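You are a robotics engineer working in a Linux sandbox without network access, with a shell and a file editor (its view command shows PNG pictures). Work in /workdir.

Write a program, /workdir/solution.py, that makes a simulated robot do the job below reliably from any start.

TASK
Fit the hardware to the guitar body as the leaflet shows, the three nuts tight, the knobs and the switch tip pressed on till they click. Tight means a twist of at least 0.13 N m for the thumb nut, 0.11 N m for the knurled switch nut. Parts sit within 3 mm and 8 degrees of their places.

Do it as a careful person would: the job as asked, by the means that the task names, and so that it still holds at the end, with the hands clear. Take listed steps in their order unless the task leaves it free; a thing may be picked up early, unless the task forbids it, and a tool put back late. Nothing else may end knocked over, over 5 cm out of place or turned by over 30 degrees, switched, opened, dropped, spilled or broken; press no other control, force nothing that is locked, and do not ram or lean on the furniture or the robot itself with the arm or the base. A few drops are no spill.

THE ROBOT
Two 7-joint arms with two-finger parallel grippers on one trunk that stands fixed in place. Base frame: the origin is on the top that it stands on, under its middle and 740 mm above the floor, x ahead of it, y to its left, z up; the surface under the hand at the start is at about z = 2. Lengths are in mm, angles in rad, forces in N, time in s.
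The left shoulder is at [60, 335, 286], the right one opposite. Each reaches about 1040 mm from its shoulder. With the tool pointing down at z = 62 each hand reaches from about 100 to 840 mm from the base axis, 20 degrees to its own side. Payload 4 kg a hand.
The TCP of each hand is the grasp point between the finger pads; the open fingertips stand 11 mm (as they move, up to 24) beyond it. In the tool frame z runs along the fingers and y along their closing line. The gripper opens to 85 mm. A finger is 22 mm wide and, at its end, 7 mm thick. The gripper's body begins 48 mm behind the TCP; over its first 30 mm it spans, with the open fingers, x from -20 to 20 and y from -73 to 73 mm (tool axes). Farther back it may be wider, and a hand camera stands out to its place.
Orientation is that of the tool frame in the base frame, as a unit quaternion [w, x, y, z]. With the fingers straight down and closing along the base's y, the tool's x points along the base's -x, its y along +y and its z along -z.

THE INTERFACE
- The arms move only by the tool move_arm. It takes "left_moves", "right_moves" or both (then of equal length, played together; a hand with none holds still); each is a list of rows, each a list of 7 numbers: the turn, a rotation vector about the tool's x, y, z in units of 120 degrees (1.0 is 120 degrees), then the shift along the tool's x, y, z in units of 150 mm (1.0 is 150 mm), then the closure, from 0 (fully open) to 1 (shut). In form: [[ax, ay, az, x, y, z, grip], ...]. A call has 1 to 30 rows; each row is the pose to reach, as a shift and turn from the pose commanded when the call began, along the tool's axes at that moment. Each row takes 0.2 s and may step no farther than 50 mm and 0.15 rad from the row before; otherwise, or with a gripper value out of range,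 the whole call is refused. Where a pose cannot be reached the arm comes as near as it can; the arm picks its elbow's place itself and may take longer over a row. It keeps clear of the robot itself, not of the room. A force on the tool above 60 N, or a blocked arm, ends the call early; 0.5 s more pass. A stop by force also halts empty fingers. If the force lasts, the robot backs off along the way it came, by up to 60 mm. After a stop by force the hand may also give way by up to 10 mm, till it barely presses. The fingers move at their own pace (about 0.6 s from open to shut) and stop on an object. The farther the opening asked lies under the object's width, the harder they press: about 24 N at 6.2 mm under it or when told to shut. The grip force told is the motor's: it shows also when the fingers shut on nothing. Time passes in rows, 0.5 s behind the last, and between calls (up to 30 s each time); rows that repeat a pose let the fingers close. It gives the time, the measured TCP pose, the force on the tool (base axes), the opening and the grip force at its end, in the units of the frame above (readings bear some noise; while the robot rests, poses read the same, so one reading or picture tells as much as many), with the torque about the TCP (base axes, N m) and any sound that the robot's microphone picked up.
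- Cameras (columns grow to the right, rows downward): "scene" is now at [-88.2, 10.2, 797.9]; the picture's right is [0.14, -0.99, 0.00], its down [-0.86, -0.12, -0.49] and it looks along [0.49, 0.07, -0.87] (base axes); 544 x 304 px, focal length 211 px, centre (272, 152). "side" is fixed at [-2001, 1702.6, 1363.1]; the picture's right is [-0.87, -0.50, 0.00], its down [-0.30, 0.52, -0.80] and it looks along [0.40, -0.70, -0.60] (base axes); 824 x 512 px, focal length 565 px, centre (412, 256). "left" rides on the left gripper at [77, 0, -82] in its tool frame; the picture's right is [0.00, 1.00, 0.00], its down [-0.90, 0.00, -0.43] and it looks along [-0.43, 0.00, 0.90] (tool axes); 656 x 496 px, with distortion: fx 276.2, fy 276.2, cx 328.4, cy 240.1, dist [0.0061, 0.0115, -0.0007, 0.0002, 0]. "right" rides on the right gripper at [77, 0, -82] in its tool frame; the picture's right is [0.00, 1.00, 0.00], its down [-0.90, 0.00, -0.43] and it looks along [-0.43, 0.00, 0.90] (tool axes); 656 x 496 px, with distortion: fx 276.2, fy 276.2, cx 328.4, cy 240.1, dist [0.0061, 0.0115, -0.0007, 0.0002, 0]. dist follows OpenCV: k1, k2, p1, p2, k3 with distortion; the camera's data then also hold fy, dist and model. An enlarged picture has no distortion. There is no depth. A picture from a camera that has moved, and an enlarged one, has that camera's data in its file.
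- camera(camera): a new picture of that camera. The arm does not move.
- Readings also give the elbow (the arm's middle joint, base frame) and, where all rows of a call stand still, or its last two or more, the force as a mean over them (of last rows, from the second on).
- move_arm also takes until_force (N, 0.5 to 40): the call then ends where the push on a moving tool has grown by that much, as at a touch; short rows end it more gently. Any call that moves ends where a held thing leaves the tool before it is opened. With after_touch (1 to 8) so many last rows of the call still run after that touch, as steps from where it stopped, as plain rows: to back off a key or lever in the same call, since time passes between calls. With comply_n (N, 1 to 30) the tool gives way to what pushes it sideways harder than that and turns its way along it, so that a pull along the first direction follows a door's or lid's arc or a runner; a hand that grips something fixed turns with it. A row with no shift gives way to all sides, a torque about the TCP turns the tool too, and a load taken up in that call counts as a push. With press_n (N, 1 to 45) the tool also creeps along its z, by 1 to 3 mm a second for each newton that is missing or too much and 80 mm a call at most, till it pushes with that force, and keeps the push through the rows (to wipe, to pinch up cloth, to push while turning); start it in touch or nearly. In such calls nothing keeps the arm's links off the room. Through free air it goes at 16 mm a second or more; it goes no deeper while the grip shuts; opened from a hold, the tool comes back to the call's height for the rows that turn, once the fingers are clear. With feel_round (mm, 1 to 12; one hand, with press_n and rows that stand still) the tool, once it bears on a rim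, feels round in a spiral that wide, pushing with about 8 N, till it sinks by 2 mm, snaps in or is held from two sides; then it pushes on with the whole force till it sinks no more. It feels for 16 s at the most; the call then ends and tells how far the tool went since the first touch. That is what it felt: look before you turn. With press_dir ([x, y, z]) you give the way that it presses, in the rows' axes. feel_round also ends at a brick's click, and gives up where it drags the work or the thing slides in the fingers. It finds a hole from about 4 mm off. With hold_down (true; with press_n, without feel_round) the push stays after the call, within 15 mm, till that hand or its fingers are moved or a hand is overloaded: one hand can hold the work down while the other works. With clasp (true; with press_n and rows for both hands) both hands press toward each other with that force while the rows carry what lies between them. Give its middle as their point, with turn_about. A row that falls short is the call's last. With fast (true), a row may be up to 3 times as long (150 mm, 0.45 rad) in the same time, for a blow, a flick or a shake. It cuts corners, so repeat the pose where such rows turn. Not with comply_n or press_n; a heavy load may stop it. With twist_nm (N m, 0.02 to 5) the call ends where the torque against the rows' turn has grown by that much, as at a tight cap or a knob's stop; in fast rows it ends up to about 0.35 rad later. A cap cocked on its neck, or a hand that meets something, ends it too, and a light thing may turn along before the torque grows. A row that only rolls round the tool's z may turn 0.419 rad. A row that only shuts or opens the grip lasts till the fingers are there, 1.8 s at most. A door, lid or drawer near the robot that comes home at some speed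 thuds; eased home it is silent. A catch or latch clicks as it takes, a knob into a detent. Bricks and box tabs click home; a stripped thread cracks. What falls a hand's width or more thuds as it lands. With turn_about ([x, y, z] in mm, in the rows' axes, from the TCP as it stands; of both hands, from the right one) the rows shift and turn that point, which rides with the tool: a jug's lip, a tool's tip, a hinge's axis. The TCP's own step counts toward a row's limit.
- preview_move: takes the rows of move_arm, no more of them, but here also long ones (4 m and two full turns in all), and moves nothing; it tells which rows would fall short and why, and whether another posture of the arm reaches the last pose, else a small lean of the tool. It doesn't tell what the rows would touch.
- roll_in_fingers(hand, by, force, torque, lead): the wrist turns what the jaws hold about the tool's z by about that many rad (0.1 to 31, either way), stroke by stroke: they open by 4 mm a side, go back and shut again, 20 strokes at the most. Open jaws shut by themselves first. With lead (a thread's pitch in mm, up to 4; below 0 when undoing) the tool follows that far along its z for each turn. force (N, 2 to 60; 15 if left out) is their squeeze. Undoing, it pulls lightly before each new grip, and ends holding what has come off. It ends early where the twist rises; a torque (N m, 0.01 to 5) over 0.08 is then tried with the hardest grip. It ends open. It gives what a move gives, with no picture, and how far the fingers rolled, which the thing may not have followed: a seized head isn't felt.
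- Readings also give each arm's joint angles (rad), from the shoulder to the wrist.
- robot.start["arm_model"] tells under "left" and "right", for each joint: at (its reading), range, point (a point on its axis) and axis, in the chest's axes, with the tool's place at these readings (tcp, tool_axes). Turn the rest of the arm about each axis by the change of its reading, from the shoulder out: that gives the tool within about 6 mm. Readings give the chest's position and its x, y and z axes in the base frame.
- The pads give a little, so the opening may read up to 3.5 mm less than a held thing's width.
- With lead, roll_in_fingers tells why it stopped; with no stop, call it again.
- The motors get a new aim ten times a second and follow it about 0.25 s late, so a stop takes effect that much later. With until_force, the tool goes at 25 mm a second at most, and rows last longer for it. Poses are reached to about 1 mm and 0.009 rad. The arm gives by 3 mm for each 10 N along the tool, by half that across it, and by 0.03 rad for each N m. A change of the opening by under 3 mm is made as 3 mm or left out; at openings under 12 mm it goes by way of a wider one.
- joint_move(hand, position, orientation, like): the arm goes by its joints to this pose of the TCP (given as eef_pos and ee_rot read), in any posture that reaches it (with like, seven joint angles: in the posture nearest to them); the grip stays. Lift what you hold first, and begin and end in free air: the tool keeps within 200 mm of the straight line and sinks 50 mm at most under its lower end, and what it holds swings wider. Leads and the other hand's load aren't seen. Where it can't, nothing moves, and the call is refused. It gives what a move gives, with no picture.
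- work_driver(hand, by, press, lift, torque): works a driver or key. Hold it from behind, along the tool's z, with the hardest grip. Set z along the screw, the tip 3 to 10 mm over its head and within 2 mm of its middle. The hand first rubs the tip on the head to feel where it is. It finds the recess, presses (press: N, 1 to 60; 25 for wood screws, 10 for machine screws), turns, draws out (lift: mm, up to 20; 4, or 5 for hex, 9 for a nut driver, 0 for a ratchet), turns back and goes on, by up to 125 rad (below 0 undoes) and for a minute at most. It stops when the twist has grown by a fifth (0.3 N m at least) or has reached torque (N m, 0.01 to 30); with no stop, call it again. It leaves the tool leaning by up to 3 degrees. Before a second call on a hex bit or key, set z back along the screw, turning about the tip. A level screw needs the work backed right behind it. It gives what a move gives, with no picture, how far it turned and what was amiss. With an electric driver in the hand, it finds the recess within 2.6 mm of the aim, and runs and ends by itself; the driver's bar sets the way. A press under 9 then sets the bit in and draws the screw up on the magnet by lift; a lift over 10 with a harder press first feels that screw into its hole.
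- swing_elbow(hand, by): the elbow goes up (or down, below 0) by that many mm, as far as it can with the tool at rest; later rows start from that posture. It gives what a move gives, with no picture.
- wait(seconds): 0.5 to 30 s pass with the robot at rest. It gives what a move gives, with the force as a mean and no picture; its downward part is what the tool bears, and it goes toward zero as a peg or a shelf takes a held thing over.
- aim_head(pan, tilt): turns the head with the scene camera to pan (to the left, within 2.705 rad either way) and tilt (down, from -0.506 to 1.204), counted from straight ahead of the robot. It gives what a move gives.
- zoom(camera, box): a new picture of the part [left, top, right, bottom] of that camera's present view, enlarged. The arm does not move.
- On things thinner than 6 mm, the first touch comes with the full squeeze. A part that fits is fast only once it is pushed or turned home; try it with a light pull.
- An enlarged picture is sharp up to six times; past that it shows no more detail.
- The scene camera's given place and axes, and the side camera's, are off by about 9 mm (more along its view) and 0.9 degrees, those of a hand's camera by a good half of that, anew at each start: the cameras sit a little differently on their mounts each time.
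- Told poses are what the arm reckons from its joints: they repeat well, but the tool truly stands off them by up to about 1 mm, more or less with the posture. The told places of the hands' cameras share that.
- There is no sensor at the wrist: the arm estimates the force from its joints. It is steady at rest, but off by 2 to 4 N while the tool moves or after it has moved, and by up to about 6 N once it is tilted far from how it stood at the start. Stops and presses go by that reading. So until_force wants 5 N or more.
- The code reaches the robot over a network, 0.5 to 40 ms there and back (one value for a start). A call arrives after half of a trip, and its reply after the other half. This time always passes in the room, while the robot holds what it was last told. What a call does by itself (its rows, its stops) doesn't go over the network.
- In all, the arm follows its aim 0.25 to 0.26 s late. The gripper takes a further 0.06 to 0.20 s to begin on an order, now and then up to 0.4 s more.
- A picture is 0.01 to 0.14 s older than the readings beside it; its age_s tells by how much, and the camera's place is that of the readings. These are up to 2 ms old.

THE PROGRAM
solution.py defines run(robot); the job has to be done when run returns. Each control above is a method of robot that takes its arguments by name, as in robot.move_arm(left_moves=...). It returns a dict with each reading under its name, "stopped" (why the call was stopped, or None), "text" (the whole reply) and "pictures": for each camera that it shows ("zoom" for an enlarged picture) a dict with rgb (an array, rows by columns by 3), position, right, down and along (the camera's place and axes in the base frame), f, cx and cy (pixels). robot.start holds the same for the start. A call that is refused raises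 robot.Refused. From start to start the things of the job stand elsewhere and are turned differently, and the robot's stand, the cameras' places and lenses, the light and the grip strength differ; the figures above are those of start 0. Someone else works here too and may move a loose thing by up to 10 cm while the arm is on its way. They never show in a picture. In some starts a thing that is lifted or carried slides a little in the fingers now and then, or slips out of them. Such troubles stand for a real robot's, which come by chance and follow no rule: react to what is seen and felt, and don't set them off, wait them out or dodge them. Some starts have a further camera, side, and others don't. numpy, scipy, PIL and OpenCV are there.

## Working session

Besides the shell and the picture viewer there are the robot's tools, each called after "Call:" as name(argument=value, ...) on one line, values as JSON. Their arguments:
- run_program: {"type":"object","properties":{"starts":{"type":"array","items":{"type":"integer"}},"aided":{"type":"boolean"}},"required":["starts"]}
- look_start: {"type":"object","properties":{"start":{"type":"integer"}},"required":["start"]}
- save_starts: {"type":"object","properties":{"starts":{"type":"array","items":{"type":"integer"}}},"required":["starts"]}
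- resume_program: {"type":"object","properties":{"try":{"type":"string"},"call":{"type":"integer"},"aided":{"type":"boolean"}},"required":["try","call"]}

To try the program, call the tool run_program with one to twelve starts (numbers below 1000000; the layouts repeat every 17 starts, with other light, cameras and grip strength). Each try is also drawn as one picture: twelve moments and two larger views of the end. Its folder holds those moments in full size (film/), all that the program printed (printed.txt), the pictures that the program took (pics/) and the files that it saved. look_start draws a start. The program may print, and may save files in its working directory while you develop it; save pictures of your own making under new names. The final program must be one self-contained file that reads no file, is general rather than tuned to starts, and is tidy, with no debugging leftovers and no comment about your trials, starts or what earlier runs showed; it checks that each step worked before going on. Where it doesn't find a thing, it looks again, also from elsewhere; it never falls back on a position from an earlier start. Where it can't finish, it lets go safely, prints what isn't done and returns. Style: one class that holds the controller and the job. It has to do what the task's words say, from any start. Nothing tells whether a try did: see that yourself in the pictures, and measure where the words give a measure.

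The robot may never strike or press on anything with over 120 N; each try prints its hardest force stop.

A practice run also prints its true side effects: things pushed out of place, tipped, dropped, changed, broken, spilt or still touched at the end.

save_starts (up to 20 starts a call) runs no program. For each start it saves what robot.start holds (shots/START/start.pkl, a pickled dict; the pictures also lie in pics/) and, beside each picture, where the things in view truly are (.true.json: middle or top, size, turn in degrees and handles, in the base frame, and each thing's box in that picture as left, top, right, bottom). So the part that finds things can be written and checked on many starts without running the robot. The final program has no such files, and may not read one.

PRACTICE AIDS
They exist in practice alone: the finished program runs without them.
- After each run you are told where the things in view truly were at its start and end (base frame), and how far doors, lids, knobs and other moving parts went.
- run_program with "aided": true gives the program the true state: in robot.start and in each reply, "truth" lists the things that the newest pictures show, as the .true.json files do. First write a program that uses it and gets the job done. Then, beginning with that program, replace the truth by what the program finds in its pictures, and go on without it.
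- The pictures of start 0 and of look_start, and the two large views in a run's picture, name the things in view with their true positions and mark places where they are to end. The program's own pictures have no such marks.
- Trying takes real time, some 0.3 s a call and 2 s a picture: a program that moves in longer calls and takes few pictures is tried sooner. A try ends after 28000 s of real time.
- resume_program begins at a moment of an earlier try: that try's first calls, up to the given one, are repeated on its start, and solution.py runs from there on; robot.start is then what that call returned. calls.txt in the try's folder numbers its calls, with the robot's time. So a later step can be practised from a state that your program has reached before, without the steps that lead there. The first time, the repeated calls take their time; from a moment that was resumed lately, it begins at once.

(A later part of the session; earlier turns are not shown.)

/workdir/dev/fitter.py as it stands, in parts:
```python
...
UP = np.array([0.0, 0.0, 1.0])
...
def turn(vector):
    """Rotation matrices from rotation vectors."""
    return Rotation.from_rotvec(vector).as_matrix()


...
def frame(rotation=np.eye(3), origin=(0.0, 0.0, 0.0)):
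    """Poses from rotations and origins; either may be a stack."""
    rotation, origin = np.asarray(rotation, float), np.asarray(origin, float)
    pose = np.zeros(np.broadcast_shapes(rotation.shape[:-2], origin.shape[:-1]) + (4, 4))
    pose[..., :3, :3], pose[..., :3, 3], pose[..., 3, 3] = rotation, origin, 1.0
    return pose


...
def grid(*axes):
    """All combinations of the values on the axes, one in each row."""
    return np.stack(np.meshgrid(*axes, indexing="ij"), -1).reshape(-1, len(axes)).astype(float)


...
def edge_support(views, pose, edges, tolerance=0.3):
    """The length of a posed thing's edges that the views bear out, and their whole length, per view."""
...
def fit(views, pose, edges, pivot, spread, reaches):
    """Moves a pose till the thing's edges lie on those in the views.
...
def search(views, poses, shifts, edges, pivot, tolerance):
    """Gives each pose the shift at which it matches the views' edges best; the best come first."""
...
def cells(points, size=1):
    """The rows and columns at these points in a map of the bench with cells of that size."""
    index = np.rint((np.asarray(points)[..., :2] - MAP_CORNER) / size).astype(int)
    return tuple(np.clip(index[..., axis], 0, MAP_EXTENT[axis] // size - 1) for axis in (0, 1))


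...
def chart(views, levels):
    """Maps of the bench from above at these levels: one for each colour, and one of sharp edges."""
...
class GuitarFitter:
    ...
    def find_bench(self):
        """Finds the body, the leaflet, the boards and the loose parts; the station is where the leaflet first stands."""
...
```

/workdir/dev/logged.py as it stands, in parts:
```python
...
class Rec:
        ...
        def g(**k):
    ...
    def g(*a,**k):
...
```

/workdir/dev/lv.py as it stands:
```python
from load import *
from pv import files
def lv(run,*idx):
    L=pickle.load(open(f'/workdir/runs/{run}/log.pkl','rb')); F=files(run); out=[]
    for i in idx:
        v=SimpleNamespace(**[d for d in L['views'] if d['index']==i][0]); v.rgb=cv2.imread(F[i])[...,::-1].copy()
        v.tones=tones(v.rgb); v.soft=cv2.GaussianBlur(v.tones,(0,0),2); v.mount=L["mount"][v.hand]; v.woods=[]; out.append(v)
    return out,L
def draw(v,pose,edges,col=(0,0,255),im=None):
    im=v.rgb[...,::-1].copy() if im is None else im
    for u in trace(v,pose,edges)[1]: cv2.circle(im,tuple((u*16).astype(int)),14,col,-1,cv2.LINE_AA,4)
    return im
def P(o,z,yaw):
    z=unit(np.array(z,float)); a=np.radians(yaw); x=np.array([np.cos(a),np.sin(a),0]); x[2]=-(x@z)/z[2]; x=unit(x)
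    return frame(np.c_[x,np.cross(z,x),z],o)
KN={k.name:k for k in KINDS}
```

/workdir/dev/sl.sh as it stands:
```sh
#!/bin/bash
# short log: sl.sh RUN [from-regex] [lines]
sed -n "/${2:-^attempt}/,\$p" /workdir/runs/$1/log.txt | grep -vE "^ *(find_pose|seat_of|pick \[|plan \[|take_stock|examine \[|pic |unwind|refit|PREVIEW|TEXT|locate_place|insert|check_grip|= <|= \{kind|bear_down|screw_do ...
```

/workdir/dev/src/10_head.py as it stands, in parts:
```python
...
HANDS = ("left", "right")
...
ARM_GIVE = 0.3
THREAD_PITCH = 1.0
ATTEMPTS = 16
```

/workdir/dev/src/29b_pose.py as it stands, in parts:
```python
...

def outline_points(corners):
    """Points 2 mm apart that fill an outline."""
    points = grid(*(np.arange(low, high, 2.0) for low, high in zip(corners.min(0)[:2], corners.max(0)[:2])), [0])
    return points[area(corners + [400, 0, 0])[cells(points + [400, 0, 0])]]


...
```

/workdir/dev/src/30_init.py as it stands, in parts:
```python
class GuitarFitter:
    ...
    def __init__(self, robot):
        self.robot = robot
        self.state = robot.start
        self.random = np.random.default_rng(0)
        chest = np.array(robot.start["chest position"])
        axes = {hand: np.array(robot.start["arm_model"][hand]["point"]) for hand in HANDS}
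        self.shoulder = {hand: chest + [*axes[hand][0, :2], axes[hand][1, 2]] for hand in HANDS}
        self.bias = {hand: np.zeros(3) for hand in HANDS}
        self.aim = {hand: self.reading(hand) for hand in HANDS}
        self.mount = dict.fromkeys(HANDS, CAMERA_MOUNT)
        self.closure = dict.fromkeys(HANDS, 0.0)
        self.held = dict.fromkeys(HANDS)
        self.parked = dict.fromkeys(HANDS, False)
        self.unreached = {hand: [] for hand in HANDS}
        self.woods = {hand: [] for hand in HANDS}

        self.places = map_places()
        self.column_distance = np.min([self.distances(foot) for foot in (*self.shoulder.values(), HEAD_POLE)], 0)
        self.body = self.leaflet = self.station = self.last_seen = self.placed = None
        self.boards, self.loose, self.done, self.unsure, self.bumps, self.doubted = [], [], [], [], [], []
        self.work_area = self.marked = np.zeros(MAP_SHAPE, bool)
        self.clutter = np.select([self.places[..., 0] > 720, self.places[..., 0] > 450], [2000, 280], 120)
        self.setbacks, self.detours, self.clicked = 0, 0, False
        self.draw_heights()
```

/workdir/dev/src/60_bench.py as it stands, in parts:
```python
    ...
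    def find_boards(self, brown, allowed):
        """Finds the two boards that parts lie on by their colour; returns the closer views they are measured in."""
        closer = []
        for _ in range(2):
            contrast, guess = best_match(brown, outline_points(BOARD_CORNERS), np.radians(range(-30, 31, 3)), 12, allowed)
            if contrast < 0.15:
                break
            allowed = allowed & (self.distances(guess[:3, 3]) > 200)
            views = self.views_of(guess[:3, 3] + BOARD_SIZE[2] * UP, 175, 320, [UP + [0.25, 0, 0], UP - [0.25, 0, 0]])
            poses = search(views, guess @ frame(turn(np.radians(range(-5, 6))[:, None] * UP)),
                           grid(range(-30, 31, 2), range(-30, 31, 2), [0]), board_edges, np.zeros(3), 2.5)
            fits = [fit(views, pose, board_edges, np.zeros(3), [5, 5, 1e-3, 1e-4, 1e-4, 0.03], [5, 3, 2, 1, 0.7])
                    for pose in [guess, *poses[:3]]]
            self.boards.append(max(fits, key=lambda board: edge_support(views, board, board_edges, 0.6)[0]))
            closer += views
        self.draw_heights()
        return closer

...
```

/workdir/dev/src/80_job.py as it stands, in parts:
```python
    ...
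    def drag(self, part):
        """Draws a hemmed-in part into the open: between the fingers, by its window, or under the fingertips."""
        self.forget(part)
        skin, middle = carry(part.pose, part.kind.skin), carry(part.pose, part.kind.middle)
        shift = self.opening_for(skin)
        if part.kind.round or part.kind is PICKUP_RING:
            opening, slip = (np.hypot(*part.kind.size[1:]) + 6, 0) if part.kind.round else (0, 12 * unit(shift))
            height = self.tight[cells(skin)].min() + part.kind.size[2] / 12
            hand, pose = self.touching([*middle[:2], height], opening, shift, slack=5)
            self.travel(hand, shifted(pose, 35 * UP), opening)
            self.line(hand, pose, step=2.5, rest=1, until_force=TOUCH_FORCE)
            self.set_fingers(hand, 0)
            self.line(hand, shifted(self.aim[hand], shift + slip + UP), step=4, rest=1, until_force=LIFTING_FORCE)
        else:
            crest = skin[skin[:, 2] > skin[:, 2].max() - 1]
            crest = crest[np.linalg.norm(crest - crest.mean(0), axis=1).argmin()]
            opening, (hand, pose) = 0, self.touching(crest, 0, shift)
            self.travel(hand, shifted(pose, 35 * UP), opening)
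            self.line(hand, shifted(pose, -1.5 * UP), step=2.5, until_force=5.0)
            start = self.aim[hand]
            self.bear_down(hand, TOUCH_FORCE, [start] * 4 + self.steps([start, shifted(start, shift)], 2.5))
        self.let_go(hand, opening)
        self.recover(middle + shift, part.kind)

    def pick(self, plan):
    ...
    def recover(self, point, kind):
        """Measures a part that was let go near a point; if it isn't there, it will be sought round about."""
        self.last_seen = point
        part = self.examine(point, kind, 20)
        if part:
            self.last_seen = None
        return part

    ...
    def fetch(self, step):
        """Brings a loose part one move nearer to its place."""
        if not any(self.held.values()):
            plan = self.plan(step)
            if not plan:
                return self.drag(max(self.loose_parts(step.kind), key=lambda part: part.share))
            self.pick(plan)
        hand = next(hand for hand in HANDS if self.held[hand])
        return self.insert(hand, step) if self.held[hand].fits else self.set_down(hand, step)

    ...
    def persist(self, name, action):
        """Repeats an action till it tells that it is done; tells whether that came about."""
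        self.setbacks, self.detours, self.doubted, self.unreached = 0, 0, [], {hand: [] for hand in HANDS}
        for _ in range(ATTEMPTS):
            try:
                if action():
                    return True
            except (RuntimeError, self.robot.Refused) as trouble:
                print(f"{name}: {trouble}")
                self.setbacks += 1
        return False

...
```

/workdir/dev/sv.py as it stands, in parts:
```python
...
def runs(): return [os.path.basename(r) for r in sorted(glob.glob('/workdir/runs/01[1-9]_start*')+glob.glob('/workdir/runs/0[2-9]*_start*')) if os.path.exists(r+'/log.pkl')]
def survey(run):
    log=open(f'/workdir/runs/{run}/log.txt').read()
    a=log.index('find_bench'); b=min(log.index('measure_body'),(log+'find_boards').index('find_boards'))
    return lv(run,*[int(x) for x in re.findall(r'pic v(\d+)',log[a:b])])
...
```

View /workdir/pics/a.png

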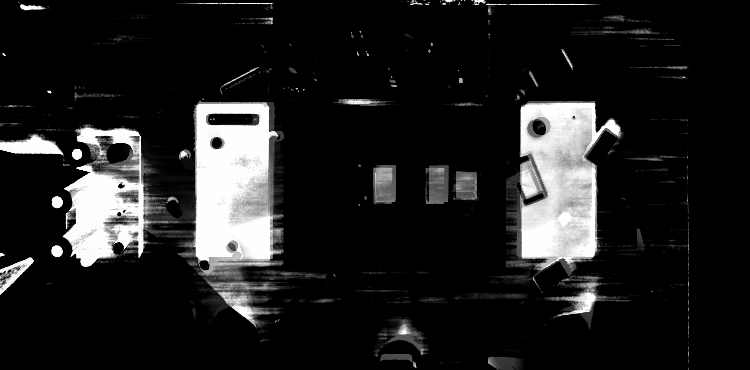

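```bash
cd /workdir/dev; cat > tb3.py <<'E'
from sv import *
W,L=lv('025_start402',20,21)
ims=[]
for v in W:
    im=draw(v,frame(origin=[375,334.5,0]),board_edges,(0,0,255)); im=draw(v,L['boards'][0],board_edges,(255,0,0),im); ims.append(im)
cv2.imwrite('/workdir/pics/a.png',np.hstack(ims))
for x in range(330,391,5):
    b=fit(W,frame(origin=[x,334.5,0]),board_edges,np.zeros(3),[5, 5, 1e-3, 1e-4, 1e-4, 0.03], [5, 3, 2, 1, 0.7])
    print(x,b[:2,3].round(1),np.round(edge_support(W,b,board_edges,.6)))
V,L=survey('025_start402'); m=chart(V,16.)['brown']
print((100*m[cells(grid(range(180,560,10),[300,335,370],[0]),2)].reshape(-1,3).mean(1)).round())
E
export OMP_NUM_THREADS=1 OPENBLAS_NUM_THREADS=1; python3 tb3.py
```

```text
330 [330.5 333.6] [400. 766.]
335 [336.2 333.6] [423. 759.]
340 [340.8 333.6] [434. 754.]
345 [349.  333.5] [431. 744.]
350 [349.  333.5] [431. 744.]
355 [349.  333.5] [432. 744.]
360 [362.3 333.5] [406. 729.]
365 [370.2 333.5] [447. 717.]
370 [370.2 333.5] [447. 717.]
375 [376.4 333.5] [533. 712.]
380 [376.4 333.5] [534. 712.]
385 [387.  333.4] [408. 641.]
390 [390.5 333.4] [394. 631.]
[ 15.  29.  34.  69.  66.  99.  76.  77. 100. 100. 100.  98.  88.  84.  84.  85.  90.  90.  93.  93.  96. 100. 100.  98.  97. 100.  96.  67.  67.  99.  99.  10.  16.   0. 100. 100.   0.   0.]
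```

View /workdir/pics/a.png

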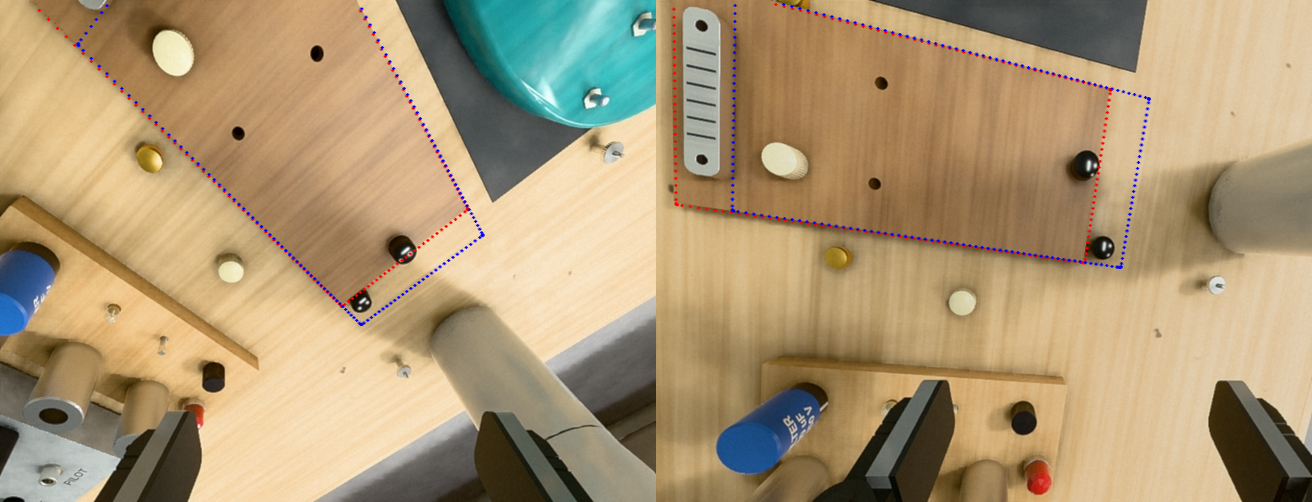

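```bash
cd /workdir/dev; python3 - <<'E'
p='src/60_bench.py'; s=open(p).read()
a=s.index("            poses = search(views, guess @ frame(turn(np.radians(range(-5, 6))")
b=s.index("            closer += views")
s=s[:a]+"            self.boards.append(find_board(views, guess))\n"+s[b:]
open(p,'w').write(s)
p='src/29b_pose.py'; s=open(p).read()
old='''def outline_points(corners):'''
new='''def find_board(views, guess):
    """The pose of a board; its colour tells little of where it ends, so it is sought far along its length."""
    yaw, *shift = grid(np.radians(range(-5, 6)), range(-60, 61, 15), [-15, 0, 15], [0]).T
    poses = search(views, guess @ frame(turn(yaw[:, None] * UP), np.transpose(shift)),
                   grid(range(-8, 9, 2), range(-8, 9, 2), [0]), board_edges, np.zeros(3), 2.5)
    fits = [fit(views, pose, board_edges, np.zeros(3), [5, 5, 1e-3, 1e-4, 1e-4, 0.03], [5, 3, 2, 1, 0.7])
            for pose in [guess, *poses[:10]]]
    return max(fits, key=lambda pose: np.dot(edge_support(views, pose, board_edges, 0.6), [1, -0.3]))


def outline_points(corners):'''
s=s.replace(old,new); open(p,'w').write(s)
E
./build.sh logged.py
cat > tb2.py <<'E'
from sv import *
import re
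rng=np.random.default_rng(0)
for run in [r for r in runs() if r[:3] in('023','024','025')]:
    txt=open(f'/workdir/runs/{run}/log.txt').read(); i0=int(re.search(r'find_boards.*?pic v(\d+)',txt,re.S).group(1))
    B=re.search(r' boards \[(<.*?>) (<.*?>)\]',txt)
    for k in range(2):
        W,L=lv(run,i0+2*k,i0+2*k+1); g=L['boards'][k]; out=[]; t=time.process_time()
        for d in (0,-40,40):
            if run=='025_start402' and k==0: d=d/2
            b=find_board(W,g@frame(turn(.03*rng.normal()*UP),[d,6*rng.normal(),0])); out.append((b[:2,3]-g[:2,3]).round().astype(int).tolist())
        print(run,g[:2,3].round(),out,'%.1f'%((time.process_time()-t)/3),flush=True)
E
export OMP_NUM_THREADS=1 OPENBLAS_NUM_THREADS=1; python3 tb2.py
```

```text
023_start374 [ 376. -313.] [[0, 0], [0, 0], [0, 0]] 1.3
023_start374 [375. 334.] [[0, 0], [0, 0], [0, 0]] 1.2
023_start378 [ 396. -277.] [[0, 0], [0, 0], [0, 0]] 1.0
023_start378 [376. 384.] [[0, 0], [0, 0], [0, 0]] 1.4
023_start379 [272. 396.] [[0, 0], [0, 0], [0, 0]] 2.0
023_start379 [ 375. -264.] [[0, 0], [0, 0], [0, 0]] 1.5
023_start382 [412. 355.] [[0, 0], [0, 0], [0, 0]] 1.2
023_start382 [ 374. -316.] [[0, 0], [0, 0], [0, 0]] 1.3
023_start388 [ 382. -897.] [[0, 0], [0, 0], [0, 0]] 1.1
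023_start388 [ 375. -265.] [[0, 0], [0, 0], [0, 0]] 1.1
023_start390 [376. 137.] [[0, -2], [0, -2], [0, -2]] 1.1
023_start390 [ 375. -515.] [[1, 1], [1, 1], [1, 1]] 1.2
024_start392 [366. 528.] [[0, 0], [0, 0], [0, 0]] 1.3
024_start392 [ 397. -114.] [[0, 0], [0, 0], [0, 0]] 1.4
024_start393 [ 395. -314.] [[0, 0], [0, 0], [0, 0]] 1.4
024_start393 [375. 335.] [[0, 0], [0, 0], [0, 0]] 1.2
024_start397 [374. 436.] [[0, 0], [0, 0], [0, 0]] 1.3
024_start397 [371. 674.] [[0, -6], [-40, -8], [40, 4]] 1.0
024_start400 [358. 338.] [[0, 0], [0, 0], [0, 0]] 1.2
024_start400 [ 365. -320.] [[0, 0], [0, 0], [0, 0]] 1.2
024_start401 [ 437. -451.] [[0, 0], [0, 0], [0, 0]] 1.4
024_start401 [376. 235.] [[0, 0], [0, 0], [0, 0]] 1.1
025_start402 [341. 334.] [[36, 0], [36, 0], [36, 0]] 1.2
025_start402 [ 376. -317.] [[0, 0], [0, 0], [0, 0]] 1.2
025_start404 [377. 336.] [[0, 0], [0, 0], [0, 0]] 1.4
025_start404 [ 376. -315.] [[0, 0], [0, 0], [0, 0]] 1.1
```

```bash
cd /workdir/dev; python3 - <<'E'
p='src/80_job.py'; s=open(p).read()
old='''        self.recover(middle + shift, part.kind)
'''
new='''        if not self.recover(middle + shift, part.kind):
            raise RuntimeError("it did not come along")
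'''
assert old in s; s=s.replace(old,new)
old='''        if not any(self.held.values()):
            plan = self.plan(step)
'''
new='''        if not any(self.held.values()):
            if self.setbacks >= self.survey_due:
                self.survey_due = self.setbacks + PATIENCE
                self.find_bench()
            plan = self.plan(step)
'''
assert old in s; s=s.replace(old,new)
old='''        self.setbacks, self.detours, self.doubted, self.unreached = 0, 0, [], {hand: [] for hand in HANDS}
'''
new='''        self.setbacks, self.detours, self.survey_due = 0, 0, PATIENCE
        self.doubted, self.unreached = [], {hand: [] for hand in HANDS}
'''
assert old in s; s=s.replace(old,new); open(p,'w').write(s)
p='src/30_init.py'; s=open(p).read()
s=s.replace("self.setbacks, self.detours, self.clicked = 0, 0, False","self.setbacks, self.detours, self.survey_due, self.clicked = 0, 0, PATIENCE, False"); open(p,'w').write(s)
p='src/10_head.py'; s=open(p).read()
s=s.replace("THREAD_PITCH = 1.0\nATTEMPTS = 16\n","THREAD_PITCH = 1.0\n\n# How often a step is attempted, and after how many setbacks the whole bench is surveyed again.\nATTEMPTS, PATIENCE = 20, 6\n"); open(p,'w').write(s)
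E
./build.sh logged.py; export OMP_NUM_THREADS=1 OPENBLAS_NUM_THREADS=1; python3 mock.py 6 | tail -5
```

```text
pick tailpiece [532. 354.  10.] T84 left w14 direct=False cost15 tilt11 strain0.1
pick knurled switch nut [ 543. -162.    1.] T1 right w18.6 direct=False cost4 tilt1 strain0.1
pick thumb nut [369. 351.   0.] T1 left w17.8 direct=False cost6 tilt1 strain0.7
pick switch tip [ 505. -330.    4.] T88 left w11.4 direct=True cost8 tilt28 strain0.7
All parts are fitted.
```

Call:
run_program(starts=[414,418], aided=true)

```text
start 414: the program ran to its end; ended at 2319 s after 997 calls; force stops 0; side effects: none; picture: runs/026_start414/film.png
truly, at the start (base frame, mm): guitar body middle [348.0, 104.0, 37.0], turned -91.0 degrees; humbucker middle [600.0, -143.0, 13.0], turned -90.0 degrees; pickup ring middle [115.0, -210.0, 16.0], turned 165.0 degrees; bridge post middle [609.0, 373.0, 16.0], turned 18.0 degrees; humbucker middle [195.0, -225.0, 31.0], turned 2.0 degrees; pickup ring middle [474.0, -268.0, 4.0], turned 93.0 degrees; bridge post middle [658.0, 411.0, 16.0], turned 12.0 degrees; bridge middle [310.0, 527.0, 17.0], turned 64.0 degrees; tailpiece middle [533.0, 346.0, 11.0], turned -90.0 degrees; switch ring middle [388.0, -212.0, 27.0], turned -93.0 degrees; thumb nut middle [368.0, 351.0, 6.0], turned -76.0 degrees; black volume knob middle [377.0, 571.0, 9.0], turned 171.0 degrees; cream tone knob middle [403.0, 422.0, 27.0], turned -161.0 degrees; thumb nut middle [495.0, 430.0, 24.0], turned 124.0 degrees; black volume knob middle [203.0, 469.0, 9.0], turned -70.0 degrees; cream tone knob middle [253.0, 383.0, 27.0], turned 150.0 degrees
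truly, at the end (base frame, mm): guitar body middle [347.0, 105.0, 37.0], turned -91.0 degrees; humbucker middle [346.0, 24.0, 45.0], turned 89.0 degrees; pickup ring middle [347.0, 24.0, 50.0], turned -91.0 degrees; bridge post middle [385.0, 165.0, 48.0], turned -60.0 degrees; humbucker middle [347.0, 122.0, 45.0], turned 89.0 degrees; pickup ring middle [347.0, 121.0, 50.0], turned 89.0 degrees; bridge post middle [311.0, 167.0, 48.0], turned -139.0 degrees; bridge middle [349.0, 166.0, 61.0], turned -91.0 degrees; tailpiece middle [349.0, 212.0, 53.0], turned 89.0 degrees; thumb nut middle [390.0, 211.0, 66.0], turned -37.0 degrees; black volume knob middle [256.0, 166.0, 57.0], turned 122.0 degrees; cream tone knob middle [242.0, 264.0, 57.0], turned -177.0 degrees; thumb nut middle [308.0, 213.0, 66.0], turned 58.0 degrees; black volume knob middle [263.0, 226.0, 57.0], turned -118.0 degrees; cream tone knob middle [219.0, 198.0, 57.0], turned 166.0 degrees; valve shield middle [287.0, 716.0, 56.0], turned -90.0 degrees
pickup ring: the arm cannot get there
knurled switch nut: it is no longer where it was
knurled switch nut: it slipped out of the fingers
cream tone knob: it slipped out of the fingers
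All parts are fitted.

start 418: the program ran to its end; ended at 2513 s after 1091 calls; force stops 0; side effects: none; picture: runs/026_start418/film.png
truly, at the start (base frame, mm): guitar body middle [357.0, -90.0, 37.0], turned -93.0 degrees; humbucker middle [326.0, -332.0, 20.0], turned 89.0 degrees; pickup ring middle [155.0, -385.0, 4.0], turned 173.0 degrees; bridge post middle [368.0, 375.0, 16.0], turned 65.0 degrees; humbucker middle [431.0, -417.0, 31.0], turned 72.0 degrees; pickup ring middle [455.0, -525.0, 22.0], turned -155.0 degrees; bridge post middle [375.0, 334.0, 16.0], turned -25.0 degrees; bridge middle [567.0, 223.0, 7.0], turned -31.0 degrees; tailpiece middle [433.0, 349.0, 17.0], turned 3.0 degrees; switch ring middle [550.0, -431.0, 27.0], turned -98.0 degrees; thumb nut middle [477.0, 240.0, 24.0], turned -16.0 degrees; cream tone knob middle [308.0, 153.0, 11.0], turned 173.0 degrees; knurled switch nut middle [576.0, -323.0, 4.0], turned 175.0 degrees; switch tip middle [540.0, -465.0, 24.0], turned 62.0 degrees; knob board middle [375.0, 235.0, 9.0], turned -90.0 degrees; guitar leaflet middle [634.0, -90.0, 133.0], turned -90.0 degrees
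truly, at the end (base frame, mm): guitar body middle [358.0, -90.0, 37.0], turned -93.0 degrees; humbucker middle [353.0, -171.0, 45.0], turned -93.0 degrees; pickup ring middle [354.0, -172.0, 50.0], turned -93.0 degrees; bridge post middle [399.0, -31.0, 48.0], turned -12.0 degrees; humbucker middle [359.0, -73.0, 45.0], turned 87.0 degrees; pickup ring middle [359.0, -73.0, 50.0], turned -93.0 degrees; bridge post middle [325.0, -27.0, 48.0], turned -162.0 degrees; bridge middle [362.0, -29.0, 61.0], turned -94.0 degrees; tailpiece middle [365.0, 17.0, 53.0], turned 87.0 degrees; switch ring middle [443.0, -214.0, 47.0], turned -3.0 degrees; thumb nut middle [323.0, 19.0, 66.0], turned -73.0 degrees; black volume knob middle [279.0, 34.0, 57.0], turned 15.0 degrees; cream tone knob middle [260.0, 73.0, 57.0], turned -63.0 degrees; black volume knob middle [270.0, -26.0, 57.0], turned 27.0 degrees; cream tone knob middle [234.0, 9.0, 57.0], turned 160.0 degrees; amp chassis middle [338.0, 770.0, 59.0], turned -90.0 degrees
humbucker: it slipped out of the fingers
humbucker: it slipped out of the fingers
pickup ring: the arm cannot get there
pickup ring: the arm cannot get there
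knurled switch nut: it slipped out of the fingers
thumb nut: it is no longer where it was
All parts are fitted.
```

```bash
cd /workdir/dev; cat > chk.sh <<'E'
#!/bin/bash
for r in "$@"; do echo "== $r $(grep -E "inspected" ../runs/$r/log.txt | sed -E 's/.*TRUE \[[^,]*, [^,]*, ([0-9]+)\.0\] yaw\S+ T([0-9]+).*fast=(.).*/\1T\2\3/' | tr '\n' ' ')"; grep -E "^ !!|^END|Traceback" ../runs/$r/log.txt | cut -c1-100 | tr '\n' ';'; echo; done
E
chmod +x chk.sh; ./chk.sh 026_start414 026_start418; grep -E "FLY failed|PREVIEW" ../runs/026_*/log.txt | cut -c1-330
```

```text
== 026_start414 45T0T 45T0T 50T0T 50T0T 47T0T 48T0T 48T0T 53T0T 61T0T    inspected 0.61 [ 1.19 -1.42  1.32]  home [439.15 -15.55  50.86] fast=True 66T0T 66T0T    inspected 0.74 [ 0.27 -1.3   1.8 ]  home [439.37 -16.29  65.22] fast=True 57T0T 57T0T 57T0T 57T0T 
 !! the arm cannot get there; !! it is no longer where it was; !! it slipped out of the fingers; !! it slipped out of the fingers;END done 17 t 2319.4 cpu 169.726534169 calls 997 pics 203;
== 026_start418 45T0T 45T0T 50T0T 50T0T 47T0T 48T0T 48T0T 53T0T 61T0T 52T0T 66T0T 66T0T 68T1T 57T0T 57T0T 57T0T 57T0T 
 !! it slipped out of the fingers; !! it slipped out of the fingers; !! the arm cannot get there; !! the arm cannot get there; !! it slipped out of the fingers; !! it is no longer where it was;END done 17 t 2512.8 cpu 209.675615011 calls 1091 pics 216;
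../runs/026_start414/log.txt:  PREVIEW 27 left hand would fall short: row 26, 27 (row 26: the arm would meet the robot's body; short by 60.0 mm and 0.0 rad; another posture of the arm reaches the last pose)
../runs/026_start414/log.txt:  PREVIEW 27 left hand would fall short: row 25, 26, 27 (row 25: the arm would meet the robot's body; short by 4.0 mm and 0.035 rad; another posture of the arm reaches the last pose)
../runs/026_start414/log.txt:  FLY failed left <[  94.15 -203.27   69.43] z[ 0.35 -0.19 -0.91] yaw72.98> strain 9.120403294360994 at <[ 205.38 -106.98  339.32] z[ 0.  0. -1.] yaw-71.70> [1.225, 0.36, -0.035, 1.309, 0.016, 1.477, -0.009]
../runs/026_start418/log.txt: PREVIEW 22 left hand would fall short: row 12, 13, 14, 15, 16, 17 (row 12: joint 6 at its end (1 is at the shoulder); short by 17.0 mm and 0.07 rad; another posture of the arm reaches the last pose)
../runs/026_start418/log.txt:   PREVIEW 25 left hand would fall short: row 7, 8, 9 (row 7: joint 6 at its end (1 is at the shoulder); short by 33.0 mm and 0.0 rad; another posture of the arm reaches the last pose)
../runs/026_start418/log.txt:  FLY failed left <[ 176.69 -383.93   63.  ] z[-0.02 -0.17 -0.99] yaw82.85> strain 9.330211701833194 at <[ 205.68 -107.17  339.43] z[ 0.  0. -1.] yaw-71.70> [1.223, 0.36, -0.037, 1.311, 0.016, 1.473, -0.009]
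../runs/026_start418/log.txt:  FLY failed left <[ 176.69 -383.93   63.  ] z[-0.02 -0.17 -0.99] yaw82.85> strain inf at <[ 205.28 -106.47  340.43] z[ 0.  0. -1.] yaw-71.70> [1.223, 0.356, -0.037, 1.311, 0.016, 1.475, -0.01]
../runs/026_start418/log.txt:  PREVIEW 27 right hand would fall short: row 25, 26, 27 (row 25: the arm would meet the robot's body; short by 24.0 mm and 0.0 rad; no clear posture reaches the last pose from here; it does with the tool turned by [0.07, 0.244, 0.0] rad about the base axes)
```

Call:
run_program(starts=[406,407], aided=true)

```text
start 406: the program ran to its end; ended at 2041 s after 858 calls; force stops 0; side effects: none; picture: runs/027_start406/film.png
truly, at the start (base frame, mm): guitar body middle [365.0, -93.0, 37.0], turned -90.0 degrees; humbucker middle [175.0, -333.0, 13.0], turned 179.0 degrees; pickup ring middle [383.0, -376.0, 22.0], turned -90.0 degrees; humbucker middle [416.0, -445.0, 31.0], turned 110.0 degrees; pickup ring middle [260.0, -518.0, 4.0], turned 84.0 degrees; bridge post middle [477.0, 143.0, 16.0], turned -17.0 degrees; bridge middle [186.0, 334.0, 7.0], turned 118.0 degrees; tailpiece middle [391.0, 369.0, 7.0], turned -45.0 degrees; switch ring middle [483.0, -379.0, 27.0], turned -90.0 degrees; thumb nut middle [254.0, 279.0, 24.0], turned 10.0 degrees; black volume knob middle [302.0, 333.0, 9.0], turned 60.0 degrees; cream tone knob middle [592.0, 244.0, 9.0], turned -127.0 degrees; thumb nut middle [514.0, 258.0, 24.0], turned 44.0 degrees; black volume knob middle [305.0, 217.0, 27.0], turned 30.0 degrees; knurled switch nut middle [290.0, -381.0, 22.0], turned -159.0 degrees; switch tip middle [548.0, -360.0, 6.0], turned -82.0 degrees
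truly, at the end (base frame, mm): guitar body middle [364.0, -94.0, 37.0], turned -90.0 degrees; humbucker middle [365.0, -174.0, 45.0], turned 90.0 degrees; pickup ring middle [365.0, -76.0, 50.0], turned -90.0 degrees; humbucker middle [365.0, -76.0, 45.0], turned 90.0 degrees; pickup ring middle [364.0, -174.0, 50.0], turned -90.0 degrees; bridge post middle [402.0, -32.0, 48.0], turned -32.0 degrees; bridge middle [365.0, -32.0, 61.0], turned 90.0 degrees; tailpiece middle [365.0, 14.0, 53.0], turned 89.0 degrees; switch ring middle [457.0, -212.0, 47.0], turned -71.0 degrees; thumb nut middle [324.0, 14.0, 66.0], turned -42.0 degrees; black volume knob middle [279.0, 26.0, 57.0], turned 45.0 degrees; cream tone knob middle [257.0, 64.0, 57.0], turned 176.0 degrees; thumb nut middle [406.0, 14.0, 66.0], turned -17.0 degrees; black volume knob middle [273.0, -34.0, 57.0], turned 26.0 degrees; cream tone knob middle [235.0, -2.0, 57.0], turned -38.0 degrees; switch tip middle [457.0, -212.0, 68.0], turned -70.0 degrees
pickup ring: it is no longer where it was
All parts are fitted.

start 407: the program ran to its end; ended at 2178 s after 978 calls; force stops 0; side effects: none; picture: runs/027_start407/film.png
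truly, at the start (base frame, mm): guitar body middle [365.0, -193.0, 37.0], turned -90.0 degrees; humbucker middle [291.0, -465.0, 31.0], turned -5.0 degrees; pickup ring middle [228.0, -634.0, 4.0], turned 91.0 degrees; humbucker middle [191.0, -558.0, 13.0], turned 15.0 degrees; pickup ring middle [388.0, -650.0, 4.0], turned -65.0 degrees; bridge middle [224.0, 253.0, 7.0], turned 109.0 degrees; tailpiece middle [165.0, 88.0, 7.0], turned 142.0 degrees; switch ring middle [483.0, -479.0, 27.0], turned -90.0 degrees; black volume knob middle [498.0, 50.0, 9.0], turned 105.0 degrees; cream tone knob middle [355.0, 222.0, 9.0], turned 41.0 degrees; black volume knob middle [406.0, 234.0, 9.0], turned -118.0 degrees; cream tone knob middle [468.0, 109.0, 27.0], turned 148.0 degrees; knurled switch nut middle [547.0, -590.0, 4.0], turned 28.0 degrees; switch tip middle [603.0, -519.0, 6.0], turned -23.0 degrees; pickup board middle [375.0, -515.0, 16.0], turned -90.0 degrees; guitar leaflet middle [628.0, -192.0, 133.0], turned -90.0 degrees
truly, at the end (base frame, mm): guitar body middle [365.0, -193.0, 37.0], turned -90.0 degrees; humbucker middle [366.0, -176.0, 45.0], turned 89.0 degrees; pickup ring middle [366.0, -274.0, 50.0], turned 90.0 degrees; humbucker middle [366.0, -274.0, 45.0], turned 90.0 degrees; pickup ring middle [366.0, -176.0, 50.0], turned 89.0 degrees; bridge middle [366.0, -132.0, 61.0], turned -90.0 degrees; tailpiece middle [366.0, -86.0, 53.0], turned 90.0 degrees; switch ring middle [457.0, -312.0, 47.0], turned -61.0 degrees; thumb nut middle [325.0, -86.0, 66.0], turned -31.0 degrees; black volume knob middle [280.0, -74.0, 57.0], turned 120.0 degrees; cream tone knob middle [258.0, -36.0, 57.0], turned 18.0 degrees; black volume knob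 middle [274.0, -134.0, 57.0], turned -89.0 degrees; cream tone knob middle [236.0, -102.0, 57.0], turned 158.0 degrees; knurled switch nut middle [457.0, -312.0, 52.0], turned 11.0 degrees; switch tip middle [457.0, -312.0, 68.0], turned 152.0 degrees; amp chassis middle [338.0, 670.0, 59.0], turned -90.0 degrees
pickup ring: it slipped out of the fingers
pickup ring: it slipped out of the fingers
tailpiece: it slipped out of the fingers
switch tip: it does not sit on its place
All parts are fitted.
```

```bash
cd /workdir/dev; ./chk.sh 027_start406 027_start407; ./sl.sh 027_start407 'attempt \[step12' 45 200; awk 'length>120{print FILENAME":"FNR": "length}' src/*.py; python3 -m pyflakes fitter.py 2>&1 | head; python3 - <<'E'
import ast,re
s=open('/workdir/dev/fitter.py').read(); t=ast.parse(s)
names=[n.name for n in ast.walk(t) if isinstance(n,ast.FunctionDef)]+[x.id for n in t.body if isinstance(n,ast.Assign) for g in n.targets for x in ast.walk(g) if isinstance(x,ast.Name)]
print([n for n in set(names) if len(re.findall(r'\b'+n+r'\b',s))<2])
attrs=set(re.findall(r'self\.(\w+)',s)); print([a for a in attrs if len(re.findall(r'\b'+a+r'\b',s))<2])
E
```

```text
== 027_start406 45T0T 45T0T 50T0T 50T0T 47T0T 48T0T 48T0T 53T0T 61T0T 52T0T 66T0T 66T0T    inspected 0.75 [-0.01 -0.1  -0.64]  home [ 455.99 -212.32   67.13] fast=True 57T0T 57T0T 57T0T 57T0T 
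 !! it is no longer where it was;END done 17 t 2041.2 cpu 143.852480291 calls 858 pics 176;
== 027_start407 45T0T 45T0T 50T0T 50T0T 47T0T 48T0T 48T0T 53T0T 61T0T 52T0T 66T0T 66T0T 52T88F 68T1T 57T0T 57T0T 57T0T 57T0T 
 !! it slipped out of the fingers; !! it slipped out of the fingers; !! it slipped out of the fingers; !! it does not sit on its place;END done 17 t 2178.2 cpu 180.800955829 calls 978 pics 206;
attempt [step12] #714 t1698.3 cpu137
 = {part={kind=switch tip pose=<[ 600.09 -527.68 4.49] z[0.31 0.95 0.04] yaw72.10> share=0.735} hand=right width=17 pose=<[ 602.45 -520.38 26.52] z[ 0.01 0.04 -1. ] yaw-17.90> gap=6. direct=False cost
 width 17.2 inhand <[ 0. 8.5 21.73] z[ 0. -1. -0.] yaw80.11>
 examined TRUE [388.0,-479.0,24.0] yaw-5.0 T88 z[16.0,32.0] est [ 387.82 -479.02 23.18] switch tip 0.77 z[-0.01 1. 0.06]
attempt [step12] #740 t1744.6 cpu141
 = {part={kind=switch tip pose=<[ 387.91 -487.51 22.67] z[-0.01 1. 0.06] yaw90.59> share=0.769} hand=left width=11.4 pose=<[ 387.73 -470.26 44.93] z[ 0.01 -0.6 -0.8 ] yaw90.59> gap=6. direct=True cost
 width 11.6 inhand <[-0.6 -0. 28.16] z[ 0.77 0. -0.64] yaw-0.00>
 support body_edges.< 124/185=0.67
 infingers moved [-0.19 0.11 0.52] rot [ 0.07 13.86 0.03] share 0.60
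 inhand <[ 0.71 0.1 30.07] z[ 0.59 0. -0.81] yaw-0.03> TRUE [456.0,-311.0,103.0] yaw155.0 T1 z[94.0,111.0] est [ 458.2 -312.67 101.72]
 #764 move_arm left [8.] -> t1794.7 [461.4,-295.0,95.6] F[-1.1,1.9,0.9] w11.2 STOP=FORCE {}
 #765 move_arm left [10. [-0.589 -0.003 0.808] 3] -> t1802.0 [461.4,-296.9,89.4] F[-1.1,1.7,0.4] w11.6 STOP=it sank and bears again,or is held from two sides {went: [-0.2,-1.8,-6.1]}
 touching [[ 457.7 -311.98 77.49]] = [right <[ 457.7 -311.98 102. ] z[ 0. 0. -1.] yaw-67.50>]
 examined nothing for switch tip at [ 457.7 -311.98 60.49]
 inspected NONE TRUE [421.0,-333.0,52.0] yaw-149.0 T88 z[44.0,60.0] home [ 457.7 -311.98 68.99] fast=False
 !! it does not sit on its place
attempt [step12] #790 t1862.3 cpu153
 examined TRUE [421.0,-333.0,52.0] yaw-149.0 T88 z[44.0,60.0] est [ 421.24 -332.85 51.21] switch tip 0.81 z[ 0.52 -0.85 0.05]
 = {part={kind=switch tip pose=<[ 416.83 -325.59 50.74] z[ 0.52 -0.85 0.05] yaw-58.73> share=0.81} hand=right width=11.4 pose=<[ 427.07 -342.45 69. ] z[-0.43 0.72 -0.55] yaw-58.73> gap=6. direct=True 
 width 11.2 inhand <[ 4.5 0. 26.5] z[ 0.5 -0. -0.87] yaw-0.00>
 support body_edges.< 130/192=0.68
 infingers moved [ 0.59 -0.03 0.35] rot [0.07 0.26 0.01] share 0.76
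 inhand <[ 5.13 -0.04 26.86] z[ 0.5 0. -0.87] yaw-0.03> TRUE [457.0,-312.0,99.0] yaw153.0 T1 z[90.0,107.0] est [ 457.2 -312.59 99.43]
 #826 move_arm right [8.] -> t1918.5 [457.2,-294.5,87.1] F[0.0,2.0,0.9] w11.2 STOP=FORCE {}
 touching [[ 457.31 -312.17 75.58]] = [right <[ 457.31 -312.17 100.09] z[ 0. 0. -1.] yaw-82.50>]
 #831 move_arm right [32.] -> t1932.1 [459.0,-312.3,99.0] F[-4.4,0.0,29.7] w0.0 STOP=None {'heard': 'snap'}
 inspected 0.77 [-0.06 -0.03 0.29] TRUE [457.0,-312.0,68.0] yaw152.0 T1 z[59.0,77.0] home [ 457.31 -312.17 67.08] fast=True
attempt [step13] #838 t1941.1 cpu164
 = {part={kind=cream tone knob pose=<[467.92 108.92 17.02] z[-0. -0. 1.] yaw-175.00> share=0.598} hand=right width=21.8 pose=<[467.81 108.91 43.09] z[ 0. 0. -1.] yaw50.00> gap=6. direct=True cost=0.80
 width 21.6 inhand <[ 0. 0. 26.06] z[-0. -0. -1.] yaw-135.00>
 support body_edges.< 27/36=0.76
 infingers moved [-0.73 0.04 -0.56] rot [-0.07 -0.7 -0. ] share 0.64
 inhand <[-0.84 0.05 25.5 ] z[ 0.01 -0. -1. ] yaw-135.00> TRUE [234.0,-102.0,89.0] yaw143.0 T0 z[80.0,98.0] est [ 234.55 -102.15 88.63]
 touching [[ 235.47 -102.18 65.68]] = [right <[ 235.47 -102.18 90.2 ] z[ 0. 0. -1.] yaw60.00>]
 #864 move_arm right [32.] -> t1988.3 [235.6,-101.3,90.1] F[0.3,1.3,2.2] w0.0 STOP=FORCE {'heard': 'snap'}
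 inspected 0.60 [-0.12 0.1 0.35] TRUE [236.0,-102.0,57.0] yaw158.0 T0 z[49.0,66.0] home [ 235.47 -102.18 56.68] fast=True
attempt [step14] #871 t1997.0 cpu168
 = {part={kind=cream tone knob pose=<[354.92 221.75 -1.14] z[-0. 0. 1.] yaw127.99> share=0.613} hand=right width=21.8 pose=<[355.79 229.26 24.91] z[ 0. -0. -1.] yaw82.99> gap=6. direct=True cost=0.99}
 width 22.0 inhand <[-7.5 0. 26.06] z[-0. -0. -1.] yaw-45.00>
 support body_edges.< 26/35=0.75
 infingers moved [-0.16 0.07 0.03] rot [-0.06 -0.5 0. ] share 0.66
 inhand <[-7.73 0.08 26.1 ] z[ 0.01 -0. -1. ] yaw-45.00> TRUE [258.0,-37.0,90.0] yaw18.0 T0 z[81.0,99.0] est [257.89 -36.77 89.28]
 touching [[257.74 -36.07 66.32]] = [right <[257.74 -36.07 90.84] z[ 0. 0. -1.] yaw60.00>]
 #899 move_arm right [32.] -> t2044.8 [257.4,-35.9,89.9] F[0.1,1.4,2.9] w0.0 STOP=FORCE {'heard': 'snap'}
 inspected 0.64 [-0.05 -0.08 0.05] TRUE [258.0,-36.0,57.0] yaw18.0 T0 z[49.0,66.0] home [257.74 -36.07 57.32] fast=True
src/20_util.py:86: 122
src/26_parts.py:87: 122
src/28_edges.py:121: 126
src/60_bench.py:46: 121
src/60_bench.py:81: 122
src/70_plans.py:50: 122
src/70_plans.py:123: 121
src/70_plans.py:135: 122
src/80_job.py:35: 122
src/80_job.py:168: 121
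python3.13: No module named pyflakes
['__init__']
[]
```

```bash
cd /workdir/dev; grep -l TWEAK *.py; grep -l "def TWEAK" ../runs/*/solution.py | head; cat subset.py few.py | head -40; sed -n 1,6p ../runs/027_start407/calls.txt | cut -c1-200; grep -n roll ../runs/027_start407/calls.txt | head -3 | cut -c1-300; grep -nE "switch ring" ../runs/02[4-7]*/log.txt | grep -E "part=" | sed -E 's/share=.*width/ width/' | cut -c1-220; grep -nE "^attempt \[step4" ../runs/023_start374/log.txt | head -5
```

```text
logged.py
subset.py
../runs/014_start1/solution.py
../runs/014_start10/solution.py
../runs/014_start2/solution.py
../runs/014_start3/solution.py
../runs/014_start4/solution.py
../runs/014_start5/solution.py
../runs/014_start6/solution.py
../runs/014_start8/solution.py

ATTEMPTS=3
def TWEAK(f):
    import os
    global STEPS
    say('cwd',os.getcwd())
    k=int(abs(f.state['left_eef_pos'][0])*10)%4
    m=re.search(r'start(\d+)',os.getcwd())
    if m: k=SUBSET.get(int(m.group(1)),k)
    ALL=list(STEPS)
    STEPS[:]=[ALL[i] for i in ([4,9,12,13],[7,10,11,15],[5,6,8,14],[13,14,15,16])[k]]
    _m=GuitarFitter.missing
    GuitarFitter.missing=lambda f,kind: _m(f,kind) if any(s.kind is kind for s in STEPS) else 0
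    _p=GuitarFitter.persist
    def persist(f,name,action):
        r=_p(f,name,action)
        if not r and name!='the bench':
            say('GIVEN UP',name); f.placed=None
            for h in HANDS:
                if f.held[h]: f.held[h]=None; f.set_fingers(h,60)
            return True
        return r
    GuitarFitter.persist=persist
SUBSET={1:0,2:1,3:2,4:3,5:0,6:1,8:2,10:1}

ATTEMPTS=6
1 6.5 s move_arm
2 8.8 s joint_move
3 10.5 s wait
4 10.8 s preview_move
5 17.3 s move_arm
6 22.2 s move_arm
632:632 1108.2 s roll_in_fingers
633:633 1178.2 s roll_in_fingers
634:634 1216.2 s roll_in_fingers
../runs/024_start392/log.txt:336:  = {part={kind=switch ring pose=<[505.08 -80.44  25.75] z[-0.  0.  1.] yaw141.56> merit=99.063  width=34 pose=<[505.04 -80.41  46.43] z[ 0. -0. -1.] yaw-8.44> gap=6. direct=True cost=0.9
../runs/024_start392/log.txt:337: pick [{part={kind=switch ring pose=<[505.08 -80.44  25.75] z[-0.  0.  1.] yaw141.56> merit=99.063  width=34 pose=<[505.04 -80.41  46.43] z[ 0. -0. -1.] yaw-8.44> gap=6. direct=True cost=
../runs/024_start393/log.txt:380:  = {part={kind=switch ring pose=<[ 502.78 -275.86   25.15] z[0.   0.01 1.  ] yaw63.56> merit=102.652  width=34 pose=<[ 502.84 -275.75   45.83] z[-0.   -0.01 -1.  ] yaw3.56> gap=6. direct
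../runs/024_start393/log.txt:381: pick [{part={kind=switch ring pose=<[ 502.78 -275.86   25.15] z[0.   0.01 1.  ] yaw63.56> merit=102.652  width=34 pose=<[ 502.84 -275.75   45.83] z[-0.   -0.01 -1.  ] yaw3.56> gap=6. dir
../runs/024_start397/log.txt:366:  = {part={kind=switch ring pose=<[ 386.3  -212.16   25.59] z[0.01 0.   1.  ] yaw4.70> merit=104.322  width=34 pose=<[ 386.46 -212.15   46.27] z[-0.01 -0.   -1.  ] yaw-70.30> gap=6. direc
../runs/024_start397/log.txt:367: pick [{part={kind=switch ring pose=<[ 386.3  -212.16   25.59] z[0.01 0.   1.  ] yaw4.70> merit=104.322  width=34 pose=<[ 386.46 -212.15   46.27] z[-0.01 -0.   -1.  ] yaw-70.30> gap=6. di
../runs/024_start400/log.txt:450:  = {part={kind=switch ring pose=<[ 473.21 -282.07   25.02] z[ 0.01 -0.    1.  ] yaw-17.80> merit=93.963  width=34 pose=<[ 473.5  -282.17   45.69] z[-0.01  0.   -1.  ] yaw12.20> gap=6. di
../runs/024_start400/log.txt:451: pick [{part={kind=switch ring pose=<[ 473.21 -282.07   25.02] z[ 0.01 -0.    1.  ] yaw-17.80> merit=93.963  width=34 pose=<[ 473.5  -282.17   45.69] z[-0.01  0.   -1.  ] yaw12.20> gap=6.
../runs/025_start402/log.txt:489:  = {part={kind=switch ring pose=<[ 483.45 -279.22   25.15] z[-0.02  0.02  1.  ] yaw131.64> merit=95.293  width=34 pose=<[ 483.07 -278.8    45.82] z[ 0.02 -0.02 -1.  ] yaw11.64> gap=6. di
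../runs/025_start402/log.txt:490: pick [{part={kind=switch ring pose=<[ 483.45 -279.22   25.15] z[-0.02  0.02  1.  ] yaw131.64> merit=95.293  width=34 pose=<[ 483.07 -278.8    45.82] z[ 0.02 -0.02 -1.  ] yaw11.64> gap=6.
../runs/025_start404/log.txt:420:  = {part={kind=switch ring pose=<[ 483.85 -279.35   25.93] z[-0.   -0.01  1.  ] yaw-120.85> merit=90.251  width=34 pose=<[ 483.77 -279.48   46.61] z[ 0.    0.01 -1.  ] yaw-0.85> gap=6. d
../runs/025_start404/log.txt:421: pick [{part={kind=switch ring pose=<[ 483.85 -279.35   25.93] z[-0.   -0.01  1.  ] yaw-120.85> merit=90.251  width=34 pose=<[ 483.77 -279.48   46.61] z[ 0.    0.01 -1.  ] yaw-0.85> gap=6
../runs/026_start414/log.txt:396:  = {part={kind=switch ring pose=<[ 388.51 -212.79   24.63] z[ 0.   -0.01  1.  ] yaw-68.02> merit=101.048  width=34 pose=<[ 388.56 -212.91   45.31] z[-0.    0.01 -1.  ] yaw-83.02> gap=6. 
../runs/026_start414/log.txt:397: pick [{part={kind=switch ring pose=<[ 388.51 -212.79   24.63] z[ 0.   -0.01  1.  ] yaw-68.02> merit=101.048  width=34 pose=<[ 388.56 -212.91   45.31] z[-0.    0.01 -1.  ] yaw-83.02> gap=
../runs/026_start418/log.txt:507:  = {part={kind=switch ring pose=<[ 548.94 -431.33   24.52] z[ 0.01 -0.01  1.  ] yaw-40.53> merit=100.408  width=34 pose=<[ 549.11 -431.47   45.2 ] z[-0.01  0.01 -1.  ] yaw-85.53> gap=6. 
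../runs/026_start418/log.txt:508: pick [{part={kind=switch ring pose=<[ 548.94 -431.33   24.52] z[ 0.01 -0.01  1.  ] yaw-40.53> merit=100.408  width=34 pose=<[ 549.11 -431.47   45.2 ] z[-0.01  0.01 -1.  ] yaw-85.53> gap=
../runs/027_start406/log.txt:402:  = {part={kind=switch ring pose=<[ 482.41 -378.64   24.97] z[0.   0.01 1.  ] yaw71.31> merit=96.571  width=34 pose=<[ 482.46 -378.52   45.64] z[-0.   -0.01 -1.  ] yaw-3.69> gap=6. direct
../runs/027_start406/log.txt:403: pick [{part={kind=switch ring pose=<[ 482.41 -378.64   24.97] z[0.   0.01 1.  ] yaw71.31> merit=96.571  width=34 pose=<[ 482.46 -378.52   45.64] z[-0.   -0.01 -1.  ] yaw-3.69> gap=6. dir
../runs/027_start407/log.txt:410:  = {part={kind=switch ring pose=<[ 483.1  -478.85   24.9 ] z[ 0.   -0.01  1.  ] yaw-62.05> merit=104.389  width=34 pose=<[ 483.16 -478.97   45.58] z[-0.    0.01 -1.  ] yaw-17.05> gap=6. 
../runs/027_start407/log.txt:411: pick [{part={kind=switch ring pose=<[ 483.1  -478.85   24.9 ] z[ 0.   -0.01  1.  ] yaw-62.05> merit=104.389  width=34 pose=<[ 483.16 -478.97   45.58] z[-0.    0.01 -1.  ] yaw-17.05> gap=
353:attempt [step4] #375 t801.3 cpu166
381:attempt [step4] #396 t827.7 cpu170
444:attempt [step4] #492 t1034.9 cpu241
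457:attempt [step4] #505 t1058.8 cpu252
470:attempt [step4] #518 t1084.8 cpu263
```

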